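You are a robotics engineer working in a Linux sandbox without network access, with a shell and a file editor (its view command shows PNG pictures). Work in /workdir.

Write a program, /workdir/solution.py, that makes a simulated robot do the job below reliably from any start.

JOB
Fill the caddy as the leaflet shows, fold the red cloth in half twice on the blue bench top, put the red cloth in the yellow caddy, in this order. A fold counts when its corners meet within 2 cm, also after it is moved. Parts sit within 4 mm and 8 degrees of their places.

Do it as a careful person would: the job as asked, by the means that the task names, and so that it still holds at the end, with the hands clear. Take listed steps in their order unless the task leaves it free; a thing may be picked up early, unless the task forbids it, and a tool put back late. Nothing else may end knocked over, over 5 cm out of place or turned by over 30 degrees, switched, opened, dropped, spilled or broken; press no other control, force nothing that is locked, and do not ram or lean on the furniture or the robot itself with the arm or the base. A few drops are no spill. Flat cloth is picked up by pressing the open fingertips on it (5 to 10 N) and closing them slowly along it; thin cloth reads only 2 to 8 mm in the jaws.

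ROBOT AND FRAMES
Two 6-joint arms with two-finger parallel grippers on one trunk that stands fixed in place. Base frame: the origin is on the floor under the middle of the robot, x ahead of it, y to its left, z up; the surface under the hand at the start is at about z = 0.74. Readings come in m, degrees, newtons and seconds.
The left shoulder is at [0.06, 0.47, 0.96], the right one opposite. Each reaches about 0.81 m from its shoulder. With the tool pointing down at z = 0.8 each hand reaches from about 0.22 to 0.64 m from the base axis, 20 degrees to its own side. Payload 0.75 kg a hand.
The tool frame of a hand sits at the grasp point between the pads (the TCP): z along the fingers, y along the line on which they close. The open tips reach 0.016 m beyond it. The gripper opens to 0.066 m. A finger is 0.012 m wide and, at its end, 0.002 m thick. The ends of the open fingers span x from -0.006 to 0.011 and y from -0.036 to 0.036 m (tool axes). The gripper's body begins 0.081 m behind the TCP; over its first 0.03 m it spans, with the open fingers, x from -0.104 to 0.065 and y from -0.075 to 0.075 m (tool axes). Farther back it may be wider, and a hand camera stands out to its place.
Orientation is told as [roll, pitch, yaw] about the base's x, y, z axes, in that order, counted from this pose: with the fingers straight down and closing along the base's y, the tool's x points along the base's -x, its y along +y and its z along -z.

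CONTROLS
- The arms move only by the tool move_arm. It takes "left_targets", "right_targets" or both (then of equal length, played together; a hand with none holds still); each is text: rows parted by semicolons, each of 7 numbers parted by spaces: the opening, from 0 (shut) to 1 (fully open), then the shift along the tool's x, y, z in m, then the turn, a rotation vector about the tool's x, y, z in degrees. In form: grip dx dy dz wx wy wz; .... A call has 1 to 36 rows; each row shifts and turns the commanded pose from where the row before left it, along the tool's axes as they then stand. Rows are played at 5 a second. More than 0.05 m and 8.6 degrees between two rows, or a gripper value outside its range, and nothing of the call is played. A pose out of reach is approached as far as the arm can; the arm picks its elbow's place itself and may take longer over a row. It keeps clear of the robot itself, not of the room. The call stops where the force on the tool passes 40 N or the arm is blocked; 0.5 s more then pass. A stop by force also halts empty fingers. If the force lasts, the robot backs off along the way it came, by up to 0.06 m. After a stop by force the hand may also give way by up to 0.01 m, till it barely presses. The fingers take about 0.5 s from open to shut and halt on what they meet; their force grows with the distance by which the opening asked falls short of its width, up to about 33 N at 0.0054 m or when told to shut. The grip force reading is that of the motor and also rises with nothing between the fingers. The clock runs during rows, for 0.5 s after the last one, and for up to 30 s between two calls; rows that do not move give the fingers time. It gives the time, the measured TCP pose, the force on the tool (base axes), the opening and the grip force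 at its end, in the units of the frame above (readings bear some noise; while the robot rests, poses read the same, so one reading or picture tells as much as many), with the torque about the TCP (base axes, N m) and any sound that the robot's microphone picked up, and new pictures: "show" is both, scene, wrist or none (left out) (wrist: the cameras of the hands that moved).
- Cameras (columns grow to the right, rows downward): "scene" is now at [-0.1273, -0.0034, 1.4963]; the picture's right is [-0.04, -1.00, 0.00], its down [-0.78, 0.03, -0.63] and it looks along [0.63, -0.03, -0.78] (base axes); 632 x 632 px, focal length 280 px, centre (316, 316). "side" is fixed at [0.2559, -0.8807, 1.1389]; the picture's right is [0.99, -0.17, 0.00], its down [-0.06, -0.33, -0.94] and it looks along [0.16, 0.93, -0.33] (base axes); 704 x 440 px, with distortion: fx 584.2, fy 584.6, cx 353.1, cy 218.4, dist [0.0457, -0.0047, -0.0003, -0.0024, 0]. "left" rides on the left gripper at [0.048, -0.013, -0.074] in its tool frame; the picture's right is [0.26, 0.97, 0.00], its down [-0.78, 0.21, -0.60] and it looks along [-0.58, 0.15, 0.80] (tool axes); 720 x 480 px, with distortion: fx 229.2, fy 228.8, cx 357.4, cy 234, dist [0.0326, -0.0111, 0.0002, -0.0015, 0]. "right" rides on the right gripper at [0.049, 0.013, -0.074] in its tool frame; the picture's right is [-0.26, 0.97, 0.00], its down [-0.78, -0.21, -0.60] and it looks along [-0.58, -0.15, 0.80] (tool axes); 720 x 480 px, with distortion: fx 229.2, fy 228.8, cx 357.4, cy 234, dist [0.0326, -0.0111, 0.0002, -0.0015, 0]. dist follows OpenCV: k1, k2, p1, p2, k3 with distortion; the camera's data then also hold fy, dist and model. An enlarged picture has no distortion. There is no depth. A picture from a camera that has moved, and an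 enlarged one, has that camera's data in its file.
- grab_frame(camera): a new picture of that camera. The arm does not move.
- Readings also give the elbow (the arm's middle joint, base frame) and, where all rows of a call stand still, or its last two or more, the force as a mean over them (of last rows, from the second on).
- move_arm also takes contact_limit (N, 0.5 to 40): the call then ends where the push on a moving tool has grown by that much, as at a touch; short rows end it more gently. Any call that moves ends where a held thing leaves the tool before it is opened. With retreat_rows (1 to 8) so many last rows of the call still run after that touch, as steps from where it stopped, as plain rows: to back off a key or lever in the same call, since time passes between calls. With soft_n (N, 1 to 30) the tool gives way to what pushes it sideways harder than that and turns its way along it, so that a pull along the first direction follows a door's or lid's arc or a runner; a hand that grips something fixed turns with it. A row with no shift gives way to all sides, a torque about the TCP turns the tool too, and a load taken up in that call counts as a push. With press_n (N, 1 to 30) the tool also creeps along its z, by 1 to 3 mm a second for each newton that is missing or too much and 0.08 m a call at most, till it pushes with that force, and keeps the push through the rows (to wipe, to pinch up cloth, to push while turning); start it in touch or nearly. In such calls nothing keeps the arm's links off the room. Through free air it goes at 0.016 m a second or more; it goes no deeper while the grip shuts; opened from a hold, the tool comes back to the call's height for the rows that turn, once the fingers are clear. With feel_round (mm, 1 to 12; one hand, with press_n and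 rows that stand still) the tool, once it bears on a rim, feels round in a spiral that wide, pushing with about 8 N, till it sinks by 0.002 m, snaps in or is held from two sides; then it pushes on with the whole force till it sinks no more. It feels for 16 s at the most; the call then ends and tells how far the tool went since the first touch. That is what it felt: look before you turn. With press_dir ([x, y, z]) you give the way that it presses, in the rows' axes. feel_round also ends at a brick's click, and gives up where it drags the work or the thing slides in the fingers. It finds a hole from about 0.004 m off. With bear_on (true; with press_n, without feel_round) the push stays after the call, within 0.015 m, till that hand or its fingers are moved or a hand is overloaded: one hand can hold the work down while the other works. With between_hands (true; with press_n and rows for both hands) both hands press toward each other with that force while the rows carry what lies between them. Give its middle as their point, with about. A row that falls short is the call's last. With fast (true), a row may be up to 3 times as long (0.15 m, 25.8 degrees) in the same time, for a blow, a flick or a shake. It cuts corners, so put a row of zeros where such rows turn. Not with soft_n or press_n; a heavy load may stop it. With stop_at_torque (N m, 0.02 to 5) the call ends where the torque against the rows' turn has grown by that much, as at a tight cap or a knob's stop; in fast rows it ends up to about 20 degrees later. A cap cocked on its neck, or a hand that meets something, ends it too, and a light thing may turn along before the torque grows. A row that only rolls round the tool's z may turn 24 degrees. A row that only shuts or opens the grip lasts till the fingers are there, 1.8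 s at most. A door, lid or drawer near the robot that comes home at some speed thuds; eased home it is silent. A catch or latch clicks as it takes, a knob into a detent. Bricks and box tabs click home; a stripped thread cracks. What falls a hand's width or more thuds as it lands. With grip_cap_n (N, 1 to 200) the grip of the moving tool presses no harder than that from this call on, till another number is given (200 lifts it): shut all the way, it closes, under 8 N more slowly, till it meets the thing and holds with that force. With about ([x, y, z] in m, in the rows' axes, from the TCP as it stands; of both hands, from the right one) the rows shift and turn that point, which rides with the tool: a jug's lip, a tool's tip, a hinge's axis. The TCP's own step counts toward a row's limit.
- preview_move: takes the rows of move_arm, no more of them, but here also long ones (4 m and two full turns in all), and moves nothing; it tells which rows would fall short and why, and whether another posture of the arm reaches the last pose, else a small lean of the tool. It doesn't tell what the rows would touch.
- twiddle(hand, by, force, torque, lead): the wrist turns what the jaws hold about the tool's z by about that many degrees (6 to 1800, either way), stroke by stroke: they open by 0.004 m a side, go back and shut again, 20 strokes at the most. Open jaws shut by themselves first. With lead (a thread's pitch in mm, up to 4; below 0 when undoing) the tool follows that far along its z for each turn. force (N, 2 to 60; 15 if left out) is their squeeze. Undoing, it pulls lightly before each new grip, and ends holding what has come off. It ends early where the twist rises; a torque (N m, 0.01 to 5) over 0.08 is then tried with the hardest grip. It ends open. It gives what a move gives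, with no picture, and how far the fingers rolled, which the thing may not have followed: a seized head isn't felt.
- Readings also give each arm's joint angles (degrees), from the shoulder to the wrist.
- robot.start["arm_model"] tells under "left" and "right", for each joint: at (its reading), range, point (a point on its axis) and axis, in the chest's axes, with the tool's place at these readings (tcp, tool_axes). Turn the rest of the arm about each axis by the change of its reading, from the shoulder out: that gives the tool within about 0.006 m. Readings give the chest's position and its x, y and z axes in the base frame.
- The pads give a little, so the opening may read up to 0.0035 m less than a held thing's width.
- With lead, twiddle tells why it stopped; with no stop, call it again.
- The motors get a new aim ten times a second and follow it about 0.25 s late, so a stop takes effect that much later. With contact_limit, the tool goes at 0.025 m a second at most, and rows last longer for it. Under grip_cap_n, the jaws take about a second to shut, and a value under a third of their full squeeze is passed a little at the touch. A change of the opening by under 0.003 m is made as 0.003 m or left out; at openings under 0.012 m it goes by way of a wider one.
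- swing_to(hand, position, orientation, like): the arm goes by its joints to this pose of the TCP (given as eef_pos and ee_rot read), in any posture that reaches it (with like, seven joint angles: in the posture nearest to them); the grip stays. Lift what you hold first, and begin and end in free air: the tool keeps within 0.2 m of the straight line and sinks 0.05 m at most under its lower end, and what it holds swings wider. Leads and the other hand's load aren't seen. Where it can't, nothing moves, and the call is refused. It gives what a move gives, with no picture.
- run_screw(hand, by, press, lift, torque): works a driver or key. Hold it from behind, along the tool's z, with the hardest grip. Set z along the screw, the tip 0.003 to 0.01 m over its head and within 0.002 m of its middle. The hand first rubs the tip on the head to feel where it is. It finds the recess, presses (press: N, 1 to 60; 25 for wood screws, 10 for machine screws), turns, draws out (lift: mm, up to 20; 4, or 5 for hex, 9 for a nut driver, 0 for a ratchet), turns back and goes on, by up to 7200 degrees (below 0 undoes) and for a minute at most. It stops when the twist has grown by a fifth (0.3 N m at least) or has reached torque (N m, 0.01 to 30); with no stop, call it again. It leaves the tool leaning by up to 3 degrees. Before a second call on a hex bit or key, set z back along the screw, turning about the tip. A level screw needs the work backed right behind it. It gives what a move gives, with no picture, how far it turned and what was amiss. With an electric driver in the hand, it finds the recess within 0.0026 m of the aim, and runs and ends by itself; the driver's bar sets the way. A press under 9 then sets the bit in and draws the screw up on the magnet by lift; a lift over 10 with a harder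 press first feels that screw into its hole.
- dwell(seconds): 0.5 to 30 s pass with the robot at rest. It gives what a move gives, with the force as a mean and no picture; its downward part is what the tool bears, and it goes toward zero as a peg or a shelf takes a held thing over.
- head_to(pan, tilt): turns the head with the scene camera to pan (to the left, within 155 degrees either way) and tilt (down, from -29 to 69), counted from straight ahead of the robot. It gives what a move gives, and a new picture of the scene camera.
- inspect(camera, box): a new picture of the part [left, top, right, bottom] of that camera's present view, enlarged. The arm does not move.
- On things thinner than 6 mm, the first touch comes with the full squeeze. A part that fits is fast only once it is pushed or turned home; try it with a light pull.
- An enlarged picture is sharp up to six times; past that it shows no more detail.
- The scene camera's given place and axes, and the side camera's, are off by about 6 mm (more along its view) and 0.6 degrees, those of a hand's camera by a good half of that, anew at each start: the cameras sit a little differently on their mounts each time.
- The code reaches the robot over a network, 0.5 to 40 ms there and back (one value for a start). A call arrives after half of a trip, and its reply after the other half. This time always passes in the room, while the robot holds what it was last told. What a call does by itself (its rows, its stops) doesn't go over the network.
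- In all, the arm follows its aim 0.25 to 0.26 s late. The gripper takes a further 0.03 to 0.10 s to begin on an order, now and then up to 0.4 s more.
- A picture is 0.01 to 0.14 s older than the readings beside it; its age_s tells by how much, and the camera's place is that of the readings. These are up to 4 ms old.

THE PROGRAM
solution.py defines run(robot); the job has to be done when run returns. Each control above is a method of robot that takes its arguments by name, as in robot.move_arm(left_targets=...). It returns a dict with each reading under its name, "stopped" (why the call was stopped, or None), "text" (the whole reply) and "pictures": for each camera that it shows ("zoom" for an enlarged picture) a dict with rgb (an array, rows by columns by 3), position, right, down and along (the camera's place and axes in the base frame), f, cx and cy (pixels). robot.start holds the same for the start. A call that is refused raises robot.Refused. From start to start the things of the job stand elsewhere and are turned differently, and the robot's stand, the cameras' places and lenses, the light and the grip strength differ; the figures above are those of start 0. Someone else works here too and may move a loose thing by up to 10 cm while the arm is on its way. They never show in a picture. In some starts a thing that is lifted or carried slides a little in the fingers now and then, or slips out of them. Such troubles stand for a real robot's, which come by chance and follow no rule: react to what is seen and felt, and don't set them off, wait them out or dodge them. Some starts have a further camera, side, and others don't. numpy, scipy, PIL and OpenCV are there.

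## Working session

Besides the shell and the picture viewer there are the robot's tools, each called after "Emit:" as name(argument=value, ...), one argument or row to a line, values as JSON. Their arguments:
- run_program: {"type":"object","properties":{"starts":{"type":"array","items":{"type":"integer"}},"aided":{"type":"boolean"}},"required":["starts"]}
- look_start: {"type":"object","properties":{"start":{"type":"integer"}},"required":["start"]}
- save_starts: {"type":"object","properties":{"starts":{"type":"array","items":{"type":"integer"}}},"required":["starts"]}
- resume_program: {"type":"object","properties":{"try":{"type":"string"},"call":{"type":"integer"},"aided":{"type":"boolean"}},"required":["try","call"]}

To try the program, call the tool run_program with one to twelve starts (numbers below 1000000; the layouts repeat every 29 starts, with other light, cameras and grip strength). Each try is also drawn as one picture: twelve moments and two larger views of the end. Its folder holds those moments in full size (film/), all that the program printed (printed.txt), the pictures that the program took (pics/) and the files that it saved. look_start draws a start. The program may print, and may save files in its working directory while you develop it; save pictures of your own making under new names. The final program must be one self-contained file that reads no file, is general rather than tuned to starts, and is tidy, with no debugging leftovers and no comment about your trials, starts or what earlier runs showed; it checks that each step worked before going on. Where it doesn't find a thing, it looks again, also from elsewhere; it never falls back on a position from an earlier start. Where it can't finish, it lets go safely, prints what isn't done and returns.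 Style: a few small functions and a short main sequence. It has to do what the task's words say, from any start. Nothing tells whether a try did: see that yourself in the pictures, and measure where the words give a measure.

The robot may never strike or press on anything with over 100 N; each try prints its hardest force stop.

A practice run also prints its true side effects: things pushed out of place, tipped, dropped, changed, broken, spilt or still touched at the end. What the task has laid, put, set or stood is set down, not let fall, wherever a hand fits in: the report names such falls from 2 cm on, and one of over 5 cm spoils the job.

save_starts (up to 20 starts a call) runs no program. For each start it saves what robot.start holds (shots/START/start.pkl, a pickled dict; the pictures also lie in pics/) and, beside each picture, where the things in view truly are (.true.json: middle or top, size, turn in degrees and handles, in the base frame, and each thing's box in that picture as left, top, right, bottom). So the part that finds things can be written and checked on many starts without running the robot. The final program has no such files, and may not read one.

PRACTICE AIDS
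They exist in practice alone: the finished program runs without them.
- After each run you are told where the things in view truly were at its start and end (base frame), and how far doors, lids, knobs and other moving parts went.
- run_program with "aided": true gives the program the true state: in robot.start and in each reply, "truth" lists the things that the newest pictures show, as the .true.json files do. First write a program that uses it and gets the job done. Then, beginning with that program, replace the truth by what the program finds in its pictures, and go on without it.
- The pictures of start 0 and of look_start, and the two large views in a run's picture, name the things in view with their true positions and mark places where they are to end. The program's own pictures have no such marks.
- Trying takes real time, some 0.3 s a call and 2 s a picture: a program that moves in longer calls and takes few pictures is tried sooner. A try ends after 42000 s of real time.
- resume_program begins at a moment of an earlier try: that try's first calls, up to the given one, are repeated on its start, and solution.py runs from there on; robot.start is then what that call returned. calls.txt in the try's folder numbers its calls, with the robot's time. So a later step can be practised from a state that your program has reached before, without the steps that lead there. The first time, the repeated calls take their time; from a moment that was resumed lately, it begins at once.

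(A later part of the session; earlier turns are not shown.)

```bash
cd /workdir; cat src/x_dev.py src/x_cloth.py src/w_cloth.py src/v_cloth.py src/u_cloth.py
```

```text
import pickle
np.set_printoptions(precision=3,suppress=True,linewidth=170)
TRUTH={}
import builtins
_log=open('log.txt','w')
def print(*a): builtins.print(*a,file=_log,flush=True)
_call=Cell.call
def _note(r):
    for t in r.get('truth') or []: TRUTH[t['name']+('T' if 'top' in t else '')]=t
def _spy(self,control,**a):
    r=_call(self,control,**a); _note(r)
    if r.get('stopped'): print('STOP',r['time_s'],r['stopped'])
    extra=[l for l in r['text'].split('\n') if not l.startswith(('left_','right_','time_s','chest','head pan','truth','left joints','right joints','stopped','stops so')) and l.strip()]
    if extra and control in ('move_arm','swing_to'): print('TEXT',r.get('time_s'),' | '.join(extra)[:260])
    return r
Cell.call=_spy
U=np.repeat([1e3,57.3],3)
TAB=np.array([[0.455, -0.2, 0.384, 0.258], [0.51, -0.227, 0.398, 0.266], [0.509, -0.284, 0.399, 0.239], [0.534, -0.249, 0.385, 0.236], [0.44, -0.045, 0.404, 0.432], [0.511, -0.257, 0.401, 0.272], [0.56, -0.494, 0.455, 0.02], [0.455, -0.35, 0.384, 0.06], [0.557, -0.21, 0.459, 0.298], [0.496, -0.358, 0.41, 0.104], [0.455, -0.2, 0.41, 0.204], [0.471, -0.299, 0.384, 0.208], [0.474, -0.45, 0.415, 0.072], [0.505, -0.15, 0.447, 0.284], [0.455, -0.3, 0.387, 0.146], [0.487, -0.394, 0.405, 0.165], [0.507, -0.344, 0.383, 0.118], [0.455, -0.2, 0.415, 0.232], [0.51, -0.259, 0.407, 0.264], [0.481, -0.324, 0.418, 0.088], [0.539, -0.256, 0.397, 0.171], [0.447, -0.406, 0.377, 0.079], [0.526, -0.317, 0.388, 0.114], [0.48, -0.354, 0.385, 0.134], [0.483, -0.216, 0.386, 0.219], [0.455, -0.2, 0.403, 0.221], [0.473, -0.22, 0.414, 0.266], [0.488, -0.237, 0.413, 0.227], [0.565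, -0.34, 0.419, 0.154]])
def layout():
    return int(np.argmin(norm(TAB-[*TRUTH['yellow caddy']['centre'][:2],*TRUTH['red cloth']['centre'][:2]],axis=1)))
def say(arm,tag='',goal=None):
    H=arm.hand()
    print(tag,arm.side[0],'t',arm.cell.reply['time_s'],H[:3,3],'' if goal is None else (gap(goal,H)*U).round(1),'F',arm.reading('force'),'gap',arm.reading('finger_gap'),arm.reading('gripper_force'))
def to_scene(cell):
    t=TRUTH['yellow caddy']; return cell.caddy@inv(frame(turn(UP*rad(t['yaw'])),(*t['centre'][:2],BENCH)))
def cloth(cell,tag='',pic=True):
    if not hasattr(cell,'cbox'):
        m=np.array(TRUTH['red cloth']['centre']); cell.cbox=m+np.array([[-.2,.25,0],[.2,-.25,0],[.2,.25,.12],[-.2,-.25,0]])
    if pic: cell.scene(cell.cbox)
    t=TRUTH['red cloth']; c=apply(cell.G,t['own_corners'])
    print(tag,'cloth',(c-[0,0,.74]).__mul__(1000).round().astype(int).tolist(),t['top_z'],t.get('lies_open')); return c

def guarded(f):
    def run(robot):
        try: f(robot)
        except Exception:
            import traceback; print(traceback.format_exc()[-700:])
    return run
N={'purple':'purple capped bottle','blue':'blue capped bottle','green':'green capped bottle','red':'red capped bottle','spirit':'small spirit bottle','thermometer':'thermometer case','marker':'black labelling marker'}
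D=[]
def keep(tag,v,arm,part,**more):
    D.append(dict(tag=tag,k=part.name,rgb=cv2.imencode('.png',v.rgb.astype(np.uint8))[1],pose=v.pose,focal=v.focal,centre=v.centre,dist=v.dist,hand=arm.hand(),truth=dict(TRUTH.get(N[part.name],{})),caddy=arm.cell.caddy,**more))
    pickle.dump(D[-1],open('d.pkl','ab'))
def err(cell,part,pose):
    t=TRUTH.get(N[part.name])
    if not t: return ''
    return ((apply(pose,UP*part.height/2)-apply(cell.G,t['centre']))*1e3).round(1),round((np.degrees(heading(pose[:,0])-heading(cell.G[:,0]))-t['yaw']+90+180)%360-180),t['tilt']
def again(robot):
    """pop the next queued experiment and rebuild the cell of its try"""
    import os,types
    jobs=eval(open('/workdir/queue.txt').read())
    here=np.array(robot.start['left_joint angles']); t=robot.start['time_s']
    for i,(name,kw) in enumerate(jobs):
        if not any(abs(float(l.split()[1])-t)<.11 and 'swing_to' in l for l in open(f'/workdir/runs/{name}/calls.txt') if l[0].isdigit()): continue
        try: os.close(os.open(f'/workdir/q/{i}',os.O_CREAT|os.O_EXCL)); break
        except FileExistsError: pass
    print('JOB',i,name,kw)
    cell=Cell(types.SimpleNamespace(start=pickle.load(open(f"/workdir/shots/{name.split('start')[1]}/start.pkl",'rb')))); cell.robot,cell.reply=robot,robot.start
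    s=pickle.load(open(f"/workdir/runs/{kw.pop('state',name)}/state.pkl",'rb')); cell.caddy,cell.G,cell.scene_error=s['caddy'],s['G'],s['se']
    for a,e in zip(cell.arms,s['errors']): a.errors,a.doubt,a.aim,a.leaning=e; a.grip=.45
    cell.lenses['scene']=View(cell.call('head_to',pan=0,tilt=50)['pictures']['scene'])
    return cell,kw
def at_tip(point,yaw,tilt=0): return tool_pose(point,yaw,tilt)@inv(TIP)
def fit_tilt(arm,pts,yaw,lo=0):
    return next(t for t in rad(np.arange(lo,70,2)) if all(arm.stretch(at_tip(p,yaw,t))<.58 for p in pts))
def about_tip(P,rv):
    T=P@TIP; return frame(turn(rv)@T[:3,:3],T[:3,3])@inv(TIP)
def eased(arm,P):
    axis=unit(np.cross(P[:3,2],(P@TIP)[:3,3]-arm.shoulder))
    for a in rad(np.arange(0,70)):
        Q=about_tip(P,axis*a)
        if arm.reaches(Q): return Q
    raise Trouble('out of reach')
def see(cell,tag=''):
    m=np.array(TRUTH['red cloth']['centre'])
    if not hasattr(cell,'cbox'): cell.cbox=m+np.array([[-.2,.25,0],[.2,-.25,0],[.2,.25,.12],[-.2,-.25,0]])
    o=cloth_outline(cell.scene(cell.cbox)); cloth(cell,tag,False); return o
def sight_cloth(arm,o):
    v=arm.look(); before=arm.hand()
    pose,info,met=fit_outline(v,o)
    arm.learn_eye(pose,info); print('sight',arm.side,met.sum(),len(met),(gap(before,arm.hand())*U).round(1))
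def pinch(cell,poses,o,op=1.0,n=6,steps=6):
    for a,P in poses.items():
        a.swing(eased(a,shifted(P,UP*.14))); a.jaws(1)
        if o is not None: sight_cloth(a,o)
        a.jaws(op)
        if len(poses)>1 and a is cell.left and norm((poses[cell.left]-poses[cell.right])[:3,3])<.25: a.park()
    light={}
    for a,P in list(poses.items())[::-1]:
        if norm((a.hand()-P)[:3,3])>.2: a.swing(eased(a,shifted(P,UP*.1)@frame(origin=(0,0,-.04))))
        light[a]=a.press(P,n); say(a,'press',P)
    if len(poses)==1: a.look()
    pushed={a:a.aim for a in poses}
    squeeze(cell,{a:[(pushed[a],x) for x in np.r_[np.linspace(op,0,steps+1)[1:],0,0]] for a in poses})
    for a,P in poses.items(): say(a,'shut',P); a.stopped=False
    squeeze(cell,{a:[(light[a],0)] for a in poses})
def squeeze(cell,rows):
    """play rows on, through stops for a thing that seems to leave the fingers"""
    import re
    for _ in range(8):
        try: return cell.play(rows)
        except Trouble as t:
            if 'left the tool' not in str(t): raise
            n=int(re.search(r'row (\d+)',str(t))[1])
            for a in rows: a.stopped=False
            rows={a:r[min(n-1,len(r)-1):] for a,r in rows.items()}
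def line(H,way):
    a,b=[(P@TIP)[:3,3] for P in H.values()]; u=unit(np.cross(UP,a-b)); u*=np.sign(u@way)
    return frame(turn(UP*heading(u)),(a+b)/2)
def fold(cell,H,way,goal,depth,pull,tag):
    F=line(H,way)
    rel={a:shifted(inv(F)@P,np.array([0,1,0])*np.sign((inv(F)@P@TIP)[1,3])*pull/2) for a,P in H.items()}
    drag=depth+.02; hang=depth-.015
    def at(G,x,z,roll=0): return {a:eased(a,G@nudge([x,0,z,0,roll,0])@rel[a]) for a in H}
    def go(*ps): cell.move({a:[p[a] for p in ps] for a in H},step=.02)
    top=goal@frame(origin=(-drag,0,0))
    go(at(F,0,.02),at(F,0,depth/2),*[at(blend(F,top,s),0,depth+.02) for s in (0,.25,.5,.75,1)])
    cloth(cell,tag+'up'); print([a.reading('finger_gap') for a in H])
    if tag=='2':
        for a in H: a.look()
    path=[at(goal,-drag*(1-s),h,rad(15)*s) for s,h in ((0,hang),(.2,hang-.012),(.4,hang*.72),(.6,hang*.48),(.8,hang*.25),(1,.008))]
    go(*path)
    cell.play({a:[(a.aim,.15),(a.aim,.3),(a.aim,.45)] for a in H})
    go(at(goal,.02,.028,rad(15)),at(goal,.02,.13,rad(15)))
    for a in H: a.park()
    return see(cell,tag+'done')
def fold1(cell,mid,rho,op=.7,inset=.019,pull=.008,off=0,way=1,skew=0):
    L,R=cell.arms; o=see(cell); c=corners_of(o); c[:,2]=BENCH+.001
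    X=unit(c[3]+c[2]-c[0]-c[1]); Y=np.cross(UP,X); hx=heading(X)
    A=(c[1]+c[2])/2; B=(c[0]+c[3])/2; Y=unit(B-A); M=(A+B)/2-X*off; A=edge(o,M,-Y)+Y*inset; B=edge(o,M,Y)-Y*inset; A-=X*skew; B+=X*skew
    H={L:at_tip(B,hx-np.pi/2,fit_tilt(L,[B],hx-np.pi/2,10)),R:at_tip(A,hx+np.pi/2,fit_tilt(R,[A],hx+np.pi/2,10))}
    pinch(cell,H,o,op)
    rho+=np.pi*(way<0); return fold(cell,H,X*way,frame(turn(UP*rho),np.r_[mid,BENCH+.001]+along(rho)*.075),.15,pull,'1')
def edge(o,M,u):
    v=np.cross(UP,u); s=o[(abs((o-M)@v)<.025)&((o-M)@u>0)]; return M+u*np.median((s-M)@u)
def fold2(cell,o,rho,folded,dy,tf,to,inset=.008,op=.7,pull=.004,side=-1,shift=.0):
    L,R=cell.arms
    c=apply(frame(turn(UP*rho)),corners_of(apply(frame(turn(UP*-rho)),o)))
    Y=unit(c[0]-c[1]); X=np.cross(Y,UP); M=(c[0]+c[1])/2+X*.07; M[2]=BENCH+.001
    other=L if folded is R else R
    A=edge(o,M,X)-X*.02; B=edge(o,M,-X)+X*inset; print('grips',A,B,norm(A-B))
    H={folded:at_tip(A,heading(-X)+rad(dy),rad(tf)),other:at_tip(B,heading(X),rad(to))}; print('stretch',[a.stretch(P) for a,P in H.items()])
    H={a:H[a] for a in cell.arms}
    pinch(cell,H,o,op)
    F=line(H,Y*side)
    return fold(cell,H,Y*side,F@frame(origin=(.09+shift,0,0)),.19,pull,'2')
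def begin(robot,arms=(0,1)):
    cell=Cell(robot); _note(robot.start); k=layout(); survey(cell); cell.G=to_scene(cell)
    for i in arms: calibrate(cell.arms[i]); cell.arms[i].park()
    return cell,k

def save(cell): pickle.dump(dict(errors=[(a.errors,a.doubt,a.aim,a.leaning) for a in cell.arms],caddy=cell.caddy,G=cell.G,se=cell.scene_error),open('state.pkl','wb'))
def strip(o,rho=0):
    c=apply(frame(turn(UP*rho)),corners_of(apply(frame(turn(UP*-rho)),o))); Y=unit(c[0]+c[3]-c[1]-c[2]); M=c.mean(0); M[2]=BENCH
    return M,np.cross(Y,UP),Y
def scoop_pose(a,E,out,op,roll,clear=.005):
    half=op*.033; g=E+out*(clear-half*np.cos(roll))+UP*((half+.002)*np.sin(roll))
    yaw=heading(np.cross(out,UP)); yaw+=np.pi*(np.cos(yaw-a.bearing(g))<0)
    return next(P for t in rad(np.arange(0,45,2)) for P in [about_tip(at_tip(g+UP*.008*np.sin(t),yaw,t),np.cross(UP,out)*roll)] if a.reaches(P))

def spread(c): return int(round(1e3*max(norm(a-b) for a in c for b in c)))
def scoop(cell,a,o,out_hint,op=.6,roll=5,clear=.005,n=7,side=0):
    M,X,Y=strip(o); out=max((X,-X,Y,-Y),key=lambda u:u@out_hint)
    E=edge(o,M+np.cross(UP,out)*side,out); P=scoop_pose(a,E,out,op,rad(roll),clear)
    print('scoop',a.side,E,out,'tilt',np.degrees(np.arccos(-P[2,2])).round())
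    pinch(cell,{a:P},o,op,n); return P,out
def held_at(a,P,point,out,roll=0,yaw=0):
    """the scoop pose P with its tip at a point, rolled so that the wrist leads along -out*sign"""
    T=P@TIP; lean=np.arcsin(T[:3,2]@out)
    return eased(a,frame(turn(UP*yaw)@turn(np.cross(UP,out)*(lean+roll))@T[:3,:3],point)@inv(TIP))
def let_off(a,P,way,op=.35):
    a.jaws(op/2,op); a.move(eased(a,shifted(P,way*.025+UP*.015)),eased(a,shifted(P,way*.03+UP*.12)),step=.02); a.park()
def fold2A(cell,a,o,hint,apex=.12,tail=.027,drag=0):
    M,X,Y=strip(o); out=Y*np.sign(Y@hint); far=edge(o,M,-out)
    P,out=scoop(cell,a,o,out); S=(P@TIP)[:3,3]; S[2]=BENCH
    if drag: path=[(0,.02),(0,.1),(0,drag)]
    else: path=[(0,.015),(.025,.06),(.07,apex*.9),(.13,apex),(.19,apex)]
    a.move(*[held_at(a,P,S-out*s+UP*h,out) for s,h in path],step=.02)
    o2=see(cell,'mid'); a.look(); print('gap',a.reading('finger_gap'))
    c=apply(cell.G,TRUTH['red cloth']['own_corners']); low=c[[1,2]] if hint[1]>0 else c[[0,3]]; up=c[[0,3]] if hint[1]>0 else c[[1,2]]
    tip=(a.hand()@TIP)[:3,3]; v=np.cross(UP,out); print('upper corners rel tip',(up-tip)@v*1e3,(up-tip)[:,2]*1e3)
    side=((up-tip)@v).mean(); goal=low.mean(0)-v*side+out*tail; goal[2]=BENCH
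    d=goal-tip; d[2]=0; h0=tip[2]-BENCH
    path=[(.25,h0*.93,4),(.5,h0*.75,8),(.7,h0*.52,12),(.87,h0*.28,15),(1,.012,15)]
    poses=[held_at(a,P,goal-d*(1-s)+UP*h,out,-rad(r)) for s,h,r in path]
    a.move(*poses,step=.02); a.settle(poses[-1],.003,2); say(a,'laid',poses[-1]); a.look(); cloth(cell,'laid')
    let_off(a,poses[-1],-out)
    o=see(cell,'2done'); print('SPREAD2',spread(np.array(TRUTH['red cloth']['own_corners']))); return o
def relay(cell,a,o,hint,depth,flip=False,**k):
    """scoop an edge of the packet, hang it and lay it down again"""
    P,out=scoop(cell,a,o,hint,**k); S=(P@TIP)[:3,3]; S[2]=BENCH
    a.move(*[held_at(a,P,S-out*s*depth+UP*h*depth,out) for s,h in ((0,.1),(.1,.4),(.35,.75),(.7,.98),(.85,1.15))],step=.02)
    cloth(cell,'hang'); a.look(); print('gap',a.reading('finger_gap'))
    way=-out if flip else out; end=S-out*depth if flip else S; hang=depth-.025
    poses=[held_at(a,P,end-way*depth*(1-s)+UP*h,out,rad(15)*s*(way@out)) for s,h in ((0,hang+.03),(0,hang),(.2,hang-.012),(.4,hang*.72),(.6,hang*.48),(.8,hang*.25),(1,.012))]
    a.move(*poses,step=.02); let_off(a,poses[-1],way)
    o=see(cell,'relaid'); print('SPREAD3',spread(np.array(TRUTH['red cloth']['own_corners']))); return o

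def shut(cell,a,light,op,drift=np.zeros(3),steps=6):
    pushed=a.aim; rows=[(shifted(pushed,drift*s),op*(1-s)) for s in np.r_[np.linspace(0,1,steps+1)[1:],1,1]]
    for i in range(3):
        try: cell.play({a:rows}); break
        except Trouble: a.stopped=False; a.aim=a.read(); rows=rows[-3:]
    say(a,'shut'); a.stopped=False; cell.play({a:[(shifted(light,drift),0)]})
def approach(a,P,o,op):
    a.swing(eased(a,shifted(P,UP*.14))); a.jaws(1)
    if o is not None: sight_cloth(a,o)
    a.jaws(op)
def scoop2(cell,a,o,out_hint,op=.6,roll=5,clear=.005,n=7,keep=1,side=0):
    M,X,Y=strip(o); out=max((X,-X,Y,-Y),key=lambda u:u@out_hint)
    E=edge(o,M-X*side,out); P=scoop_pose(a,E,out,op,rad(roll),clear); approach(a,P,o,op)
    light=a.press(P,n); say(a,'press',P); print('torque',a.reading('torque')); a.look(); drift=-out*op*.033*keep
    shut(cell,a,light,op,drift); a.look(); return shifted(P,drift),out
def flip(cell,a,o,hint,yaw=0,bow=0,top=.18,**k):
    P,out=scoop2(cell,a,o,hint,**k); S=(P@TIP)[:3,3]; S[2]=BENCH; v=np.cross(out,UP)
    up=[(0,.02,0),(.02,.06,.4),(.06,.1,.8),(.1,.14,1),(.13,top-.01,1),(.16,top,1)]
    a.move(*[held_at(a,P,S-out*s+UP*h+v*bow*w,out,0,rad(yaw)*w) for s,h,w in up],step=.02); a.look(); cloth(cell,'mid')
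    c=apply(cell.G,TRUTH['red cloth']['own_corners']); low=c[[1,2]]
    tip=(a.hand()@TIP)[:3,3]
    goal=S-out*((S-low.mean(0))@out-.024); d=goal-tip; d[2]=0; h0=tip[2]-BENCH
    poses=[held_at(a,P,goal-d*(1-s)+UP*max(h0*h,.012),out,-rad(r),rad(yaw)*w) for s,h,r,w in [(.25,.9,8,1),(.5,.68,15,.8),(.75,.38,15,.4),(1,0,15,0)]]
    a.move(*poses[:2],step=.02); a.look(); cloth(cell,'down'); a.move(*poses[2:],step=.02); a.look()
    let_off(a,poses[-1],-out)
    o=see(cell,'2done'); print('SPREAD2',spread(np.array(TRUTH['red cloth']['own_corners']))); return o
def tip_pose(point, yaw, tilt=0.0, roll=0.0):
    return frame(turn(along(yaw) * roll) @ tool_pose(point, yaw, tilt)[:3, :3], point) @ inv(TIP)
def tip(arm): return (arm.hand() @ TIP)[:3, 3]
def own(cell): return apply(cell.G, TRUTH['red cloth']['own_corners'])
def rel(cell,tag):
    c=own(cell); print(tag,'rel',((c-c[0])*1e3).round().astype(int).tolist(),'SPREAD',spread(c),'open',TRUTH['red cloth']['lies_open'])
def hover(arm,P,o):
    arm.swing(eased(arm,shifted(P,UP*.13))); arm.jaws(1)
    if o is not None: sight_cloth(arm,o)
def nip(cell,H,op,n=8,drift=np.zeros(3)):
    light={}
    for a,P in H.items():
        a.jaws(op); light[a]=a.press(P,n); say(a,'press',P)
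    ops=np.linspace(op,.18,int((op-.18)/.06)+1)[1:]
    squeeze(cell,{a:[(shifted(a.aim,drift*(1-x/op)-UP*.0002*(i%2)),x) for i,x in enumerate(ops)] for a in H})
    print('half',[(a.reading('finger_gap'),a.reading('gripper_force')) for a in H])
    squeeze(cell,{a:[(shifted(light[a],drift*.8),.18),(shifted(light[a],drift+UP*.0005),.18),(shifted(light[a],drift+UP*.0005),0)] for a in H})
    for i,x in enumerate((.07,.09,.055,.12,.03,0)):
        weak=[a for a in H if a.reading('gripper_force')<14]
        if not weak or not x: break
        was=[(a.reading('finger_gap'),a.reading('gripper_force')) for a in weak]
        squeeze(cell,{a:[(a.aim,x),(a.aim,0)] for a in weak}); print('FIRM',x,was,[(a.reading('finger_gap'),a.reading('gripper_force')) for a in weak])
    for a,P in H.items(): print('NIP',a.side[0],i,a.reading('finger_gap'),a.reading('gripper_force'),(gap(shifted(P,drift),a.hand())*U).round(1))
    if min(a.reading('finger_gap') for a in H)<.0012: raise Trouble('no cloth')
def hang_and_lay(cell,H,way,goal,depth,pull,tag,roll=15,comb=.04,low=.008,extra=.03,opn=.45):
    F=line(H,way)
    rel={a:shifted(inv(F)@P,np.array([0,1,0])*np.sign((inv(F)@P@TIP)[1,3])*pull/2) for a,P in H.items()}
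    hang=depth-.023; drag=hang+extra
    def at(G,x,z,roll=0,s=1): return {a:eased(a,G@nudge([x,0,z,0,rad(roll),0])@blend(inv(F)@H[a],rel[a],s)) for a in H}
    def go(*ps): cell.move({a:[p[a] for p in ps] for a in H},step=.02)
    top=goal@frame(origin=(-drag,0,0))
    go(at(F,0,.02,0,.3)); cloth(cell,tag+'low')
    go(at(F,0,depth/2),at(blend(F,top,.1),0,depth),*[at(blend(F,top,s),0,depth+.02) for s in (.25,.5,.75,1)])
    cloth(cell,tag+'up'); print('gaps',[a.reading('finger_gap') for a in H])
    go(*[at(goal,-drag*(1-s),h,roll*s) for s,h in ((0,hang+.005),(.25,hang-.02),(.45,hang*.68),(.65,hang*.44),(.85,hang*.2),(1,low))])
    squeeze(cell,{a:[(a.aim,.25),(a.aim,opn)] for a in H})
    go(at(goal,comb,low+.004,roll),at(goal,comb+.005,.04,roll),at(goal,comb,.13,roll))
    for a in H: a.park()
    o=see(cell,tag+'done'); return o
def first(cell,mid,rho,op=.7,inset=.019,n=8,off=0,way=1,pull=.02,**k):
    L,R=cell.arms; o=see(cell); c=corners_of(o); c[:,2]=BENCH+.001
    X=unit(c[3]+c[2]-c[0]-c[1]); hx=heading(X)
    A=(c[1]+c[2])/2; B=(c[0]+c[3])/2; Y=unit(B-A); M=(A+B)/2-X*off; A=edge(o,M,-Y)+Y*inset; B=edge(o,M,Y)-Y*inset
    H={L:at_tip(B,hx-np.pi/2,fit_tilt(L,[B],hx-np.pi/2,6)),R:at_tip(A,hx+np.pi/2,fit_tilt(R,[A],hx+np.pi/2,6))}
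    for a in H: hover(a,H[a],o)
    nip(cell,H,op,n)
    r=rho+np.pi*(way<0)
    o=hang_and_lay(cell,H,X*way,frame(turn(UP*r),np.r_[mid,BENCH+.001]+along(r)*.052),.15,pull,tag='1',**k)
    c=own(cell); X=along(rho); Y=np.cross(UP,X)
    print('FOLD1 dx',round((c[3]-c[0])@X*1e3),round((c[2]-c[1])@X*1e3),'dy',round((c[3]-c[0])@Y*1e3),round((c[2]-c[1])@Y*1e3),'top',TRUTH['red cloth']['top_z'],TRUTH['red cloth']['lies_open'])
    return o

def lean(P,bearing,angle): return about_tip(P,np.cross(UP,along(bearing))*angle)

def flip7(cell,o,d=.025,inR=.02,top=.175,drag=.07,endL=50,hl=.012,tail=.03,tiltR=35,out=(0,1)):
    L,R=cell.arms; M,X,Y=strip(o); hx=heading(X); c=corners_of(o); c[:,2]=BENCH; c0=own(cell)
    bis=unit(X-Y); C=c0[[1,2]].mean(0); C[2]=BENCH; g=C-bis*d; yaw=heading(bis)
    t=next(t for t in rad(np.arange(-20,45,1)) if L.reaches(tip_pose(g,yaw,t))); print('tiltL',np.degrees(t))
    PL=tip_pose(g+UP*.008*abs(np.sin(t)),yaw,t); hover(L,PL,o); nip(cell,{L:PL},1,6); L.look(); a=tip(L); a[2]=BENCH
    P1=shifted(lean(PL,hx+rad(80),rad(40)),UP*.02); L.move(shifted(PL,UP*.008),eased(L,P1),step=.02); L.look(); o1=see(cell,'Lheld')
    c1=corners_of(o1); c1[:,2]=BENCH; print('moved',((c1[1]-c[1])*1e3).round())
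    B=edge(o1,c1[1]+Y*(inR+.005)+X*.03,-X); B+=Y*((c1[1]-B)@Y+inR)+X*.011; B[2]=BENCH+.005
    PR=tip_pose(B,hx+np.pi/2,rad(tiltR)); R.swing(shifted(PR,UP*.1-Y*.06-X*.02)); R.jaws(1); sight_cloth(R,o); R.move(shifted(PR,UP*.03)); nip(cell,{R:PR},.6,5); R.look()
    b=tip(R); b[2]=BENCH; wide=(a-b)@X; print('wide',wide,'off',(a-b)@Y)
    fwd=unit(X+Y)
    def lpose(p,s):
        E=tip_pose(p,heading(-fwd),rad(endL)); return eased(L,blend(frame(P1[:3,:3],p),E@TIP,s)@inv(TIP))
    def pair(p,s,u=1):
        q=p-X*wide
        return lpose(p,s),eased(R,blend(frame(PR[:3,:3],q),lean(tip_pose(q,hx),hx+rad(215),rad(42))@TIP,u)@inv(TIP))
    def go(*ps): cell.move({L:[p[0] for p in ps],R:[p[1] for p in ps]},step=.02)
    go(pair(a+UP*.025,0,0)); go(pair(a+UP*.06,.1,.2),pair(a+UP*.11-Y*drag*.3,.2,.6),pair(a+UP*top-Y*drag,.4))
    o2=see(cell,'top'); L.look(); R.look()
    t4=own(cell); low=t4[[0,3]].mean(0); print('seen',((corners_of(o2)[3]-low)*1e3).round(),'corner-tip',((t4[[1,2]]-tip(L))*1e3).round().tolist())
    e=low-fwd*tail; e[2]=BENCH; D=e-tip(L); D[2]=0; print('D',D)
    path=[pair(e-D*(1-s)+UP*h,w) for s,h,w in ((.3,top*.92,.6),(.55,top*.72,.8),(.8,top*.42,1),(1,.025,1))]
    go(*path); say(L,'down',path[-1][0]); say(R,'down',path[-1][1]); cloth(cell,'down'); R.look()
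    Q=path[-1][1]; squeeze(cell,{R:[(R.aim,.25),(R.aim,.6)]}); R.move(eased(R,shifted(Q,UP*.03-X*.01)),eased(R,shifted(Q,-Y*.05+UP*.12-X*.02)),step=.02); R.park()
    P=lpose(e+UP*hl,1); L.move(P,step=.01); L.settle(P,.002,3); say(L,'laid',P); L.look(); cloth(cell,'laid')
    squeeze(cell,{L:[(L.aim,x) for x in (.25,.5,.75,1)]}); L.look(); cloth(cell,'open',False)
    L.move(shifted(P,(fwd*out[0]+UP*out[1])*.05),shifted(P,fwd*.05+UP*.14),step=.015); L.park()
    o=see(cell,'2done'); rel(cell,'2'); return o
def scoop_at(cell,a,E,hx,tilt,op,roll=3,clear=.005,n=7,side=1,keep=1):
    """side=1: the edge faces -Y"""
    Y=along(hx+np.pi/2)*side; half=op*.033
    for i in range(3):
        g=E+Y*(half-clear)+UP*(half*np.sin(rad(roll))+.008*np.sin(tilt))
        P=tip_pose(g,hx,tilt,rad(roll)*side); a.move(shifted(P,UP*.03))
        try: nip(cell,{a:P},op,n,Y*half*keep); return shifted(P,Y*half*keep)
        except Trouble as t:
            print('RETRY',t); a.stopped=False; a.jaws(.3); a.move(shifted(a.hand(),UP*.03)); op+=.05; half=op*.033; roll+=1
    raise Trouble('no scoop')
def roll_over(cell,o,op=.65,inset=.018,al=35,h=.05,hl=.014,lean=45,tail=0,roll=4,hold=.5,turnby=0,pics=1):
    L,R=cell.arms; M,X,Y=strip(o); hx=heading(X); c=corners_of(o); c[:,2]=BENCH; c0=own(cell)
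    B=edge(o,c[1]+X*inset+Y*.03,-Y); B[2]=BENCH; hs=hx-rad(turnby)
    t=next(t for t in rad(np.arange(0,45,1)) if L.reaches(tip_pose(B+Y*.018,hs,t,rad(roll)))); print('tiltL',np.degrees(t))
    hover(L,tip_pose(B+Y*.02,hs,t),o); scoop_at(cell,L,B,hs,t,op,roll); L.look(); a=tip(L); a[2]=BENCH
    C=c0[[1,2]].mean(0); C[2]=BENCH; g=a-C; print('g',g)
    def pose(s,alpha,z,lean):
        """the fold crosses the open edge at s from the corner, at an angle alpha"""
        n=along(hx+np.pi/2-rad(alpha)); p=a+2*((C+Y*s-a)@n)*n
        return eased(L,tip_pose(p+UP*z,hx-rad(2*alpha)*min(1,lean/30),0,-rad(lean)))
    L.move(eased(L,tip_pose(a+UP*.02,hs,t)),step=.02)
    n=along(hx+np.pi/2-rad(al))
    L.move(eased(L,tip_pose(a+UP*h+n*.025,hx-rad(al),0,-rad(25))),pose(.12,al,h,lean),step=.02); cloth(cell,'a'); L.look()
    print('corner-tip',((own(cell)[[1,2]]-tip(L))*1e3).round().tolist(),L.reading('finger_gap'))
    L.move(pose(.16,al*.85,h,lean),pose(.185,al*hold,h,lean),step=.02); cloth(cell,'b')
    L.move(pose(.19,al*hold*.4,h*.8,lean),step=.02); cloth(cell,'c'); low=own(cell)[[0,3]].mean(0)
    e=low+X*(g@X)-Y*(g@Y+tail); e[2]=BENCH
    P=tip_pose(e+UP*hl,hx,0,-rad(lean)); L.move(shifted(P,UP*.012),P,step=.015); L.settle(P,.002,2); say(L,'laid',P); cloth(cell,'laid'); L.look()
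    L.jaws(.3,.6,.6); L.look(); cloth(cell,'open',False)
    L.move(shifted(P,Y*.05+UP*.015),shifted(P,Y*.07+UP*.12),step=.02); L.park()
    o=see(cell,'2done'); rel(cell,'2'); return o
def slide(cell,o,goal=(.35,.05),n=4,inset=.03,op=1,spin=0):
    L,R=cell.arms; M,X,Y=strip(o); hx=heading(X); E=edge(o,M,-Y); E[2]=BENCH
    P=tip_pose(E+Y*inset+UP*.005,hx-np.pi/2); hover(L,P,o); L.jaws(op)
    light=L.press(P,n); say(L,'press',P); cloth(cell,'pressed')
    Q=tip_pose(np.r_[goal,BENCH]+along(np.pi/2+rad(spin))*inset+UP*.005,rad(spin)-np.pi/2)
    L.move(blend(P,Q,.5),step=.015); say(L,'half',blend(P,Q,.5)); cloth(cell,'half')
    L.move(Q,step=.015); say(L,'end',Q); cloth(cell,'end')
    cell.play({L:[(shifted(L.aim,UP*.02),op),(shifted(L.aim,UP*.04),op)]}); L.move(L.raised(Q,.12)); L.park()
    o=see(cell,'slid'); rel(cell,'slid'); return o
def pick(cell,o,op=.7,keep=1,clear=.005,roll=3,n=7,where=0,top=.215):
    L,R=cell.arms; M,X,Y=strip(o); hx=heading(X); E=edge(o,M+X*where,-Y); E[2]=BENCH; far=edge(o,M,Y)
    t=next(t for t in rad(np.arange(0,45,1)) if R.stretch(tip_pose(E+Y*.03,hx,t,rad(roll)))<.58); print('tiltR',np.degrees(t))
    hover(R,tip_pose(E+Y*.02,hx,t),o); P=scoop_at(cell,R,E,hx,t,op,roll,clear,n,keep=keep); R.look(); a=tip(R); a[2]=BENCH
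    R.move(eased(R,tip_pose(a+UP*.03,hx,t)),step=.02); cloth(cell,'lift'); R.look()
    R.move(eased(R,tip_pose(a+UP*.09,hx,t)),step=.02); cloth(cell,'lift2')
    R.move(eased(R,tip_pose(a+UP*.16,hx,t)),eased(R,tip_pose(a+UP*top-Y*.02,hx,t)),step=.02); cloth(cell,'hang'); rel(cell,'hang'); R.look(); print(tip(R),R.reading('finger_gap'))
    return hx
def lay(cell,hx,length=.17,end=.085,lean=25,out=.02):
    L,R=cell.arms; C=cell.caddy; cell.cbox=caddy_corners(C,.08)+UP*.04
    way=min((C[:3,1],-C[:3,1]),key=lambda w:w@along(hx+np.pi/2)); mid=apply(C,[-.028,0,FLOOR]); yaw=heading(way)+np.pi/2
    def at(s,z,lean=0): return eased(R,tip_pose(mid+way*s+UP*z,yaw,0,rad(lean)))
    R.move(eased(R,shifted(R.hand(),UP*.1)),at(-.12-out,length+.14),at(-.12-out,length+.02),step=.03); cloth(cell,'over')
    R.move(at(-.12-out,length-.005),at(-.08,length-.012),at(-.03,length*.75,lean*.4),step=.015); cloth(cell,'drag')
    R.move(at(.02,length*.45,lean*.8),at(.06,length*.2,lean),at(end,.016,lean),step=.015); cloth(cell,'laid'); rel(cell,'laid')
    R.jaws(.2,.35,.35); R.move(at(end+.012,.04,lean),at(end,.16,0),step=.02); R.park(); cloth(cell,'in'); rel(cell,'in')
    print('in caddy',(apply(inv(C),own(cell))*1e3).round().tolist())
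def corner_grip(cell,a,o,which,op=.9,clear=.004,roll=3,n=8,keep=1):
    c=corners_of(o); c[:,2]=BENCH; C=c[which]; u=unit(unit(c[which-1]-C)+unit(c[which-3]-C))
    yaw=heading(u)-np.pi/2; side=1
    if np.cos(yaw-a.bearing(C))<0: yaw+=np.pi; side=-1
    t=next(t for t in rad(np.arange(0,45,1)) if a.stretch(tip_pose(C+u*.04,yaw,t,rad(roll)*side))<.58); print('tilt',np.degrees(t),C,u)
    hover(a,tip_pose(C+u*.03,yaw,t),o); P=scoop_at(cell,a,C,yaw,t,op,roll,clear,n,side=side,keep=keep); a.look()
    return u,yaw,t,side
def hang_test(cell,o,arm='right',which=2,top=.25,flip=1,lean=30,**k):
    a=getattr(cell,arm); u,yaw,t,side=corner_grip(cell,a,o,which,**k); p=tip(a); p[2]=BENCH; print('corner-tip',((own(cell)-tip(a))*1e3).round().tolist())
    def at(s,z,lean=0): return eased(a,tip_pose(p+u*s+UP*z,yaw,t*max(0,1-z/.1),rad(lean)*side))
    a.move(at(0,.03),step=.02); cloth(cell,'lift'); a.look()
    a.move(at(.01,.09),at(.04,.15),step=.02); cloth(cell,'lift2')
    a.move(at(.07,top),step=.02); cloth(cell,'hang'); rel(cell,'hang'); a.look(); print(tip(a),a.reading('finger_gap'))
    s0,w=(-.06,1) if flip else (.2,-1)
    a.move(at(s0,top),step=.02); a.move(at(s0+w*.02,.19),at(s0+w*.08,.15,-w*lean*.4),step=.015); cloth(cell,'drag')
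    a.move(at(s0+w*.14,.1,-w*lean*.8),at(s0+w*.19,.05,-w*lean),at(s0+w*.23,.014,-w*lean),step=.015); cloth(cell,'laid'); rel(cell,'laid')
    a.jaws(.2,.4,.4); a.move(at(s0+w*.26,.03,-w*lean),at(s0+w*.26,.14),step=.02); a.park(); cloth(cell,'in'); rel(cell,'in')
```

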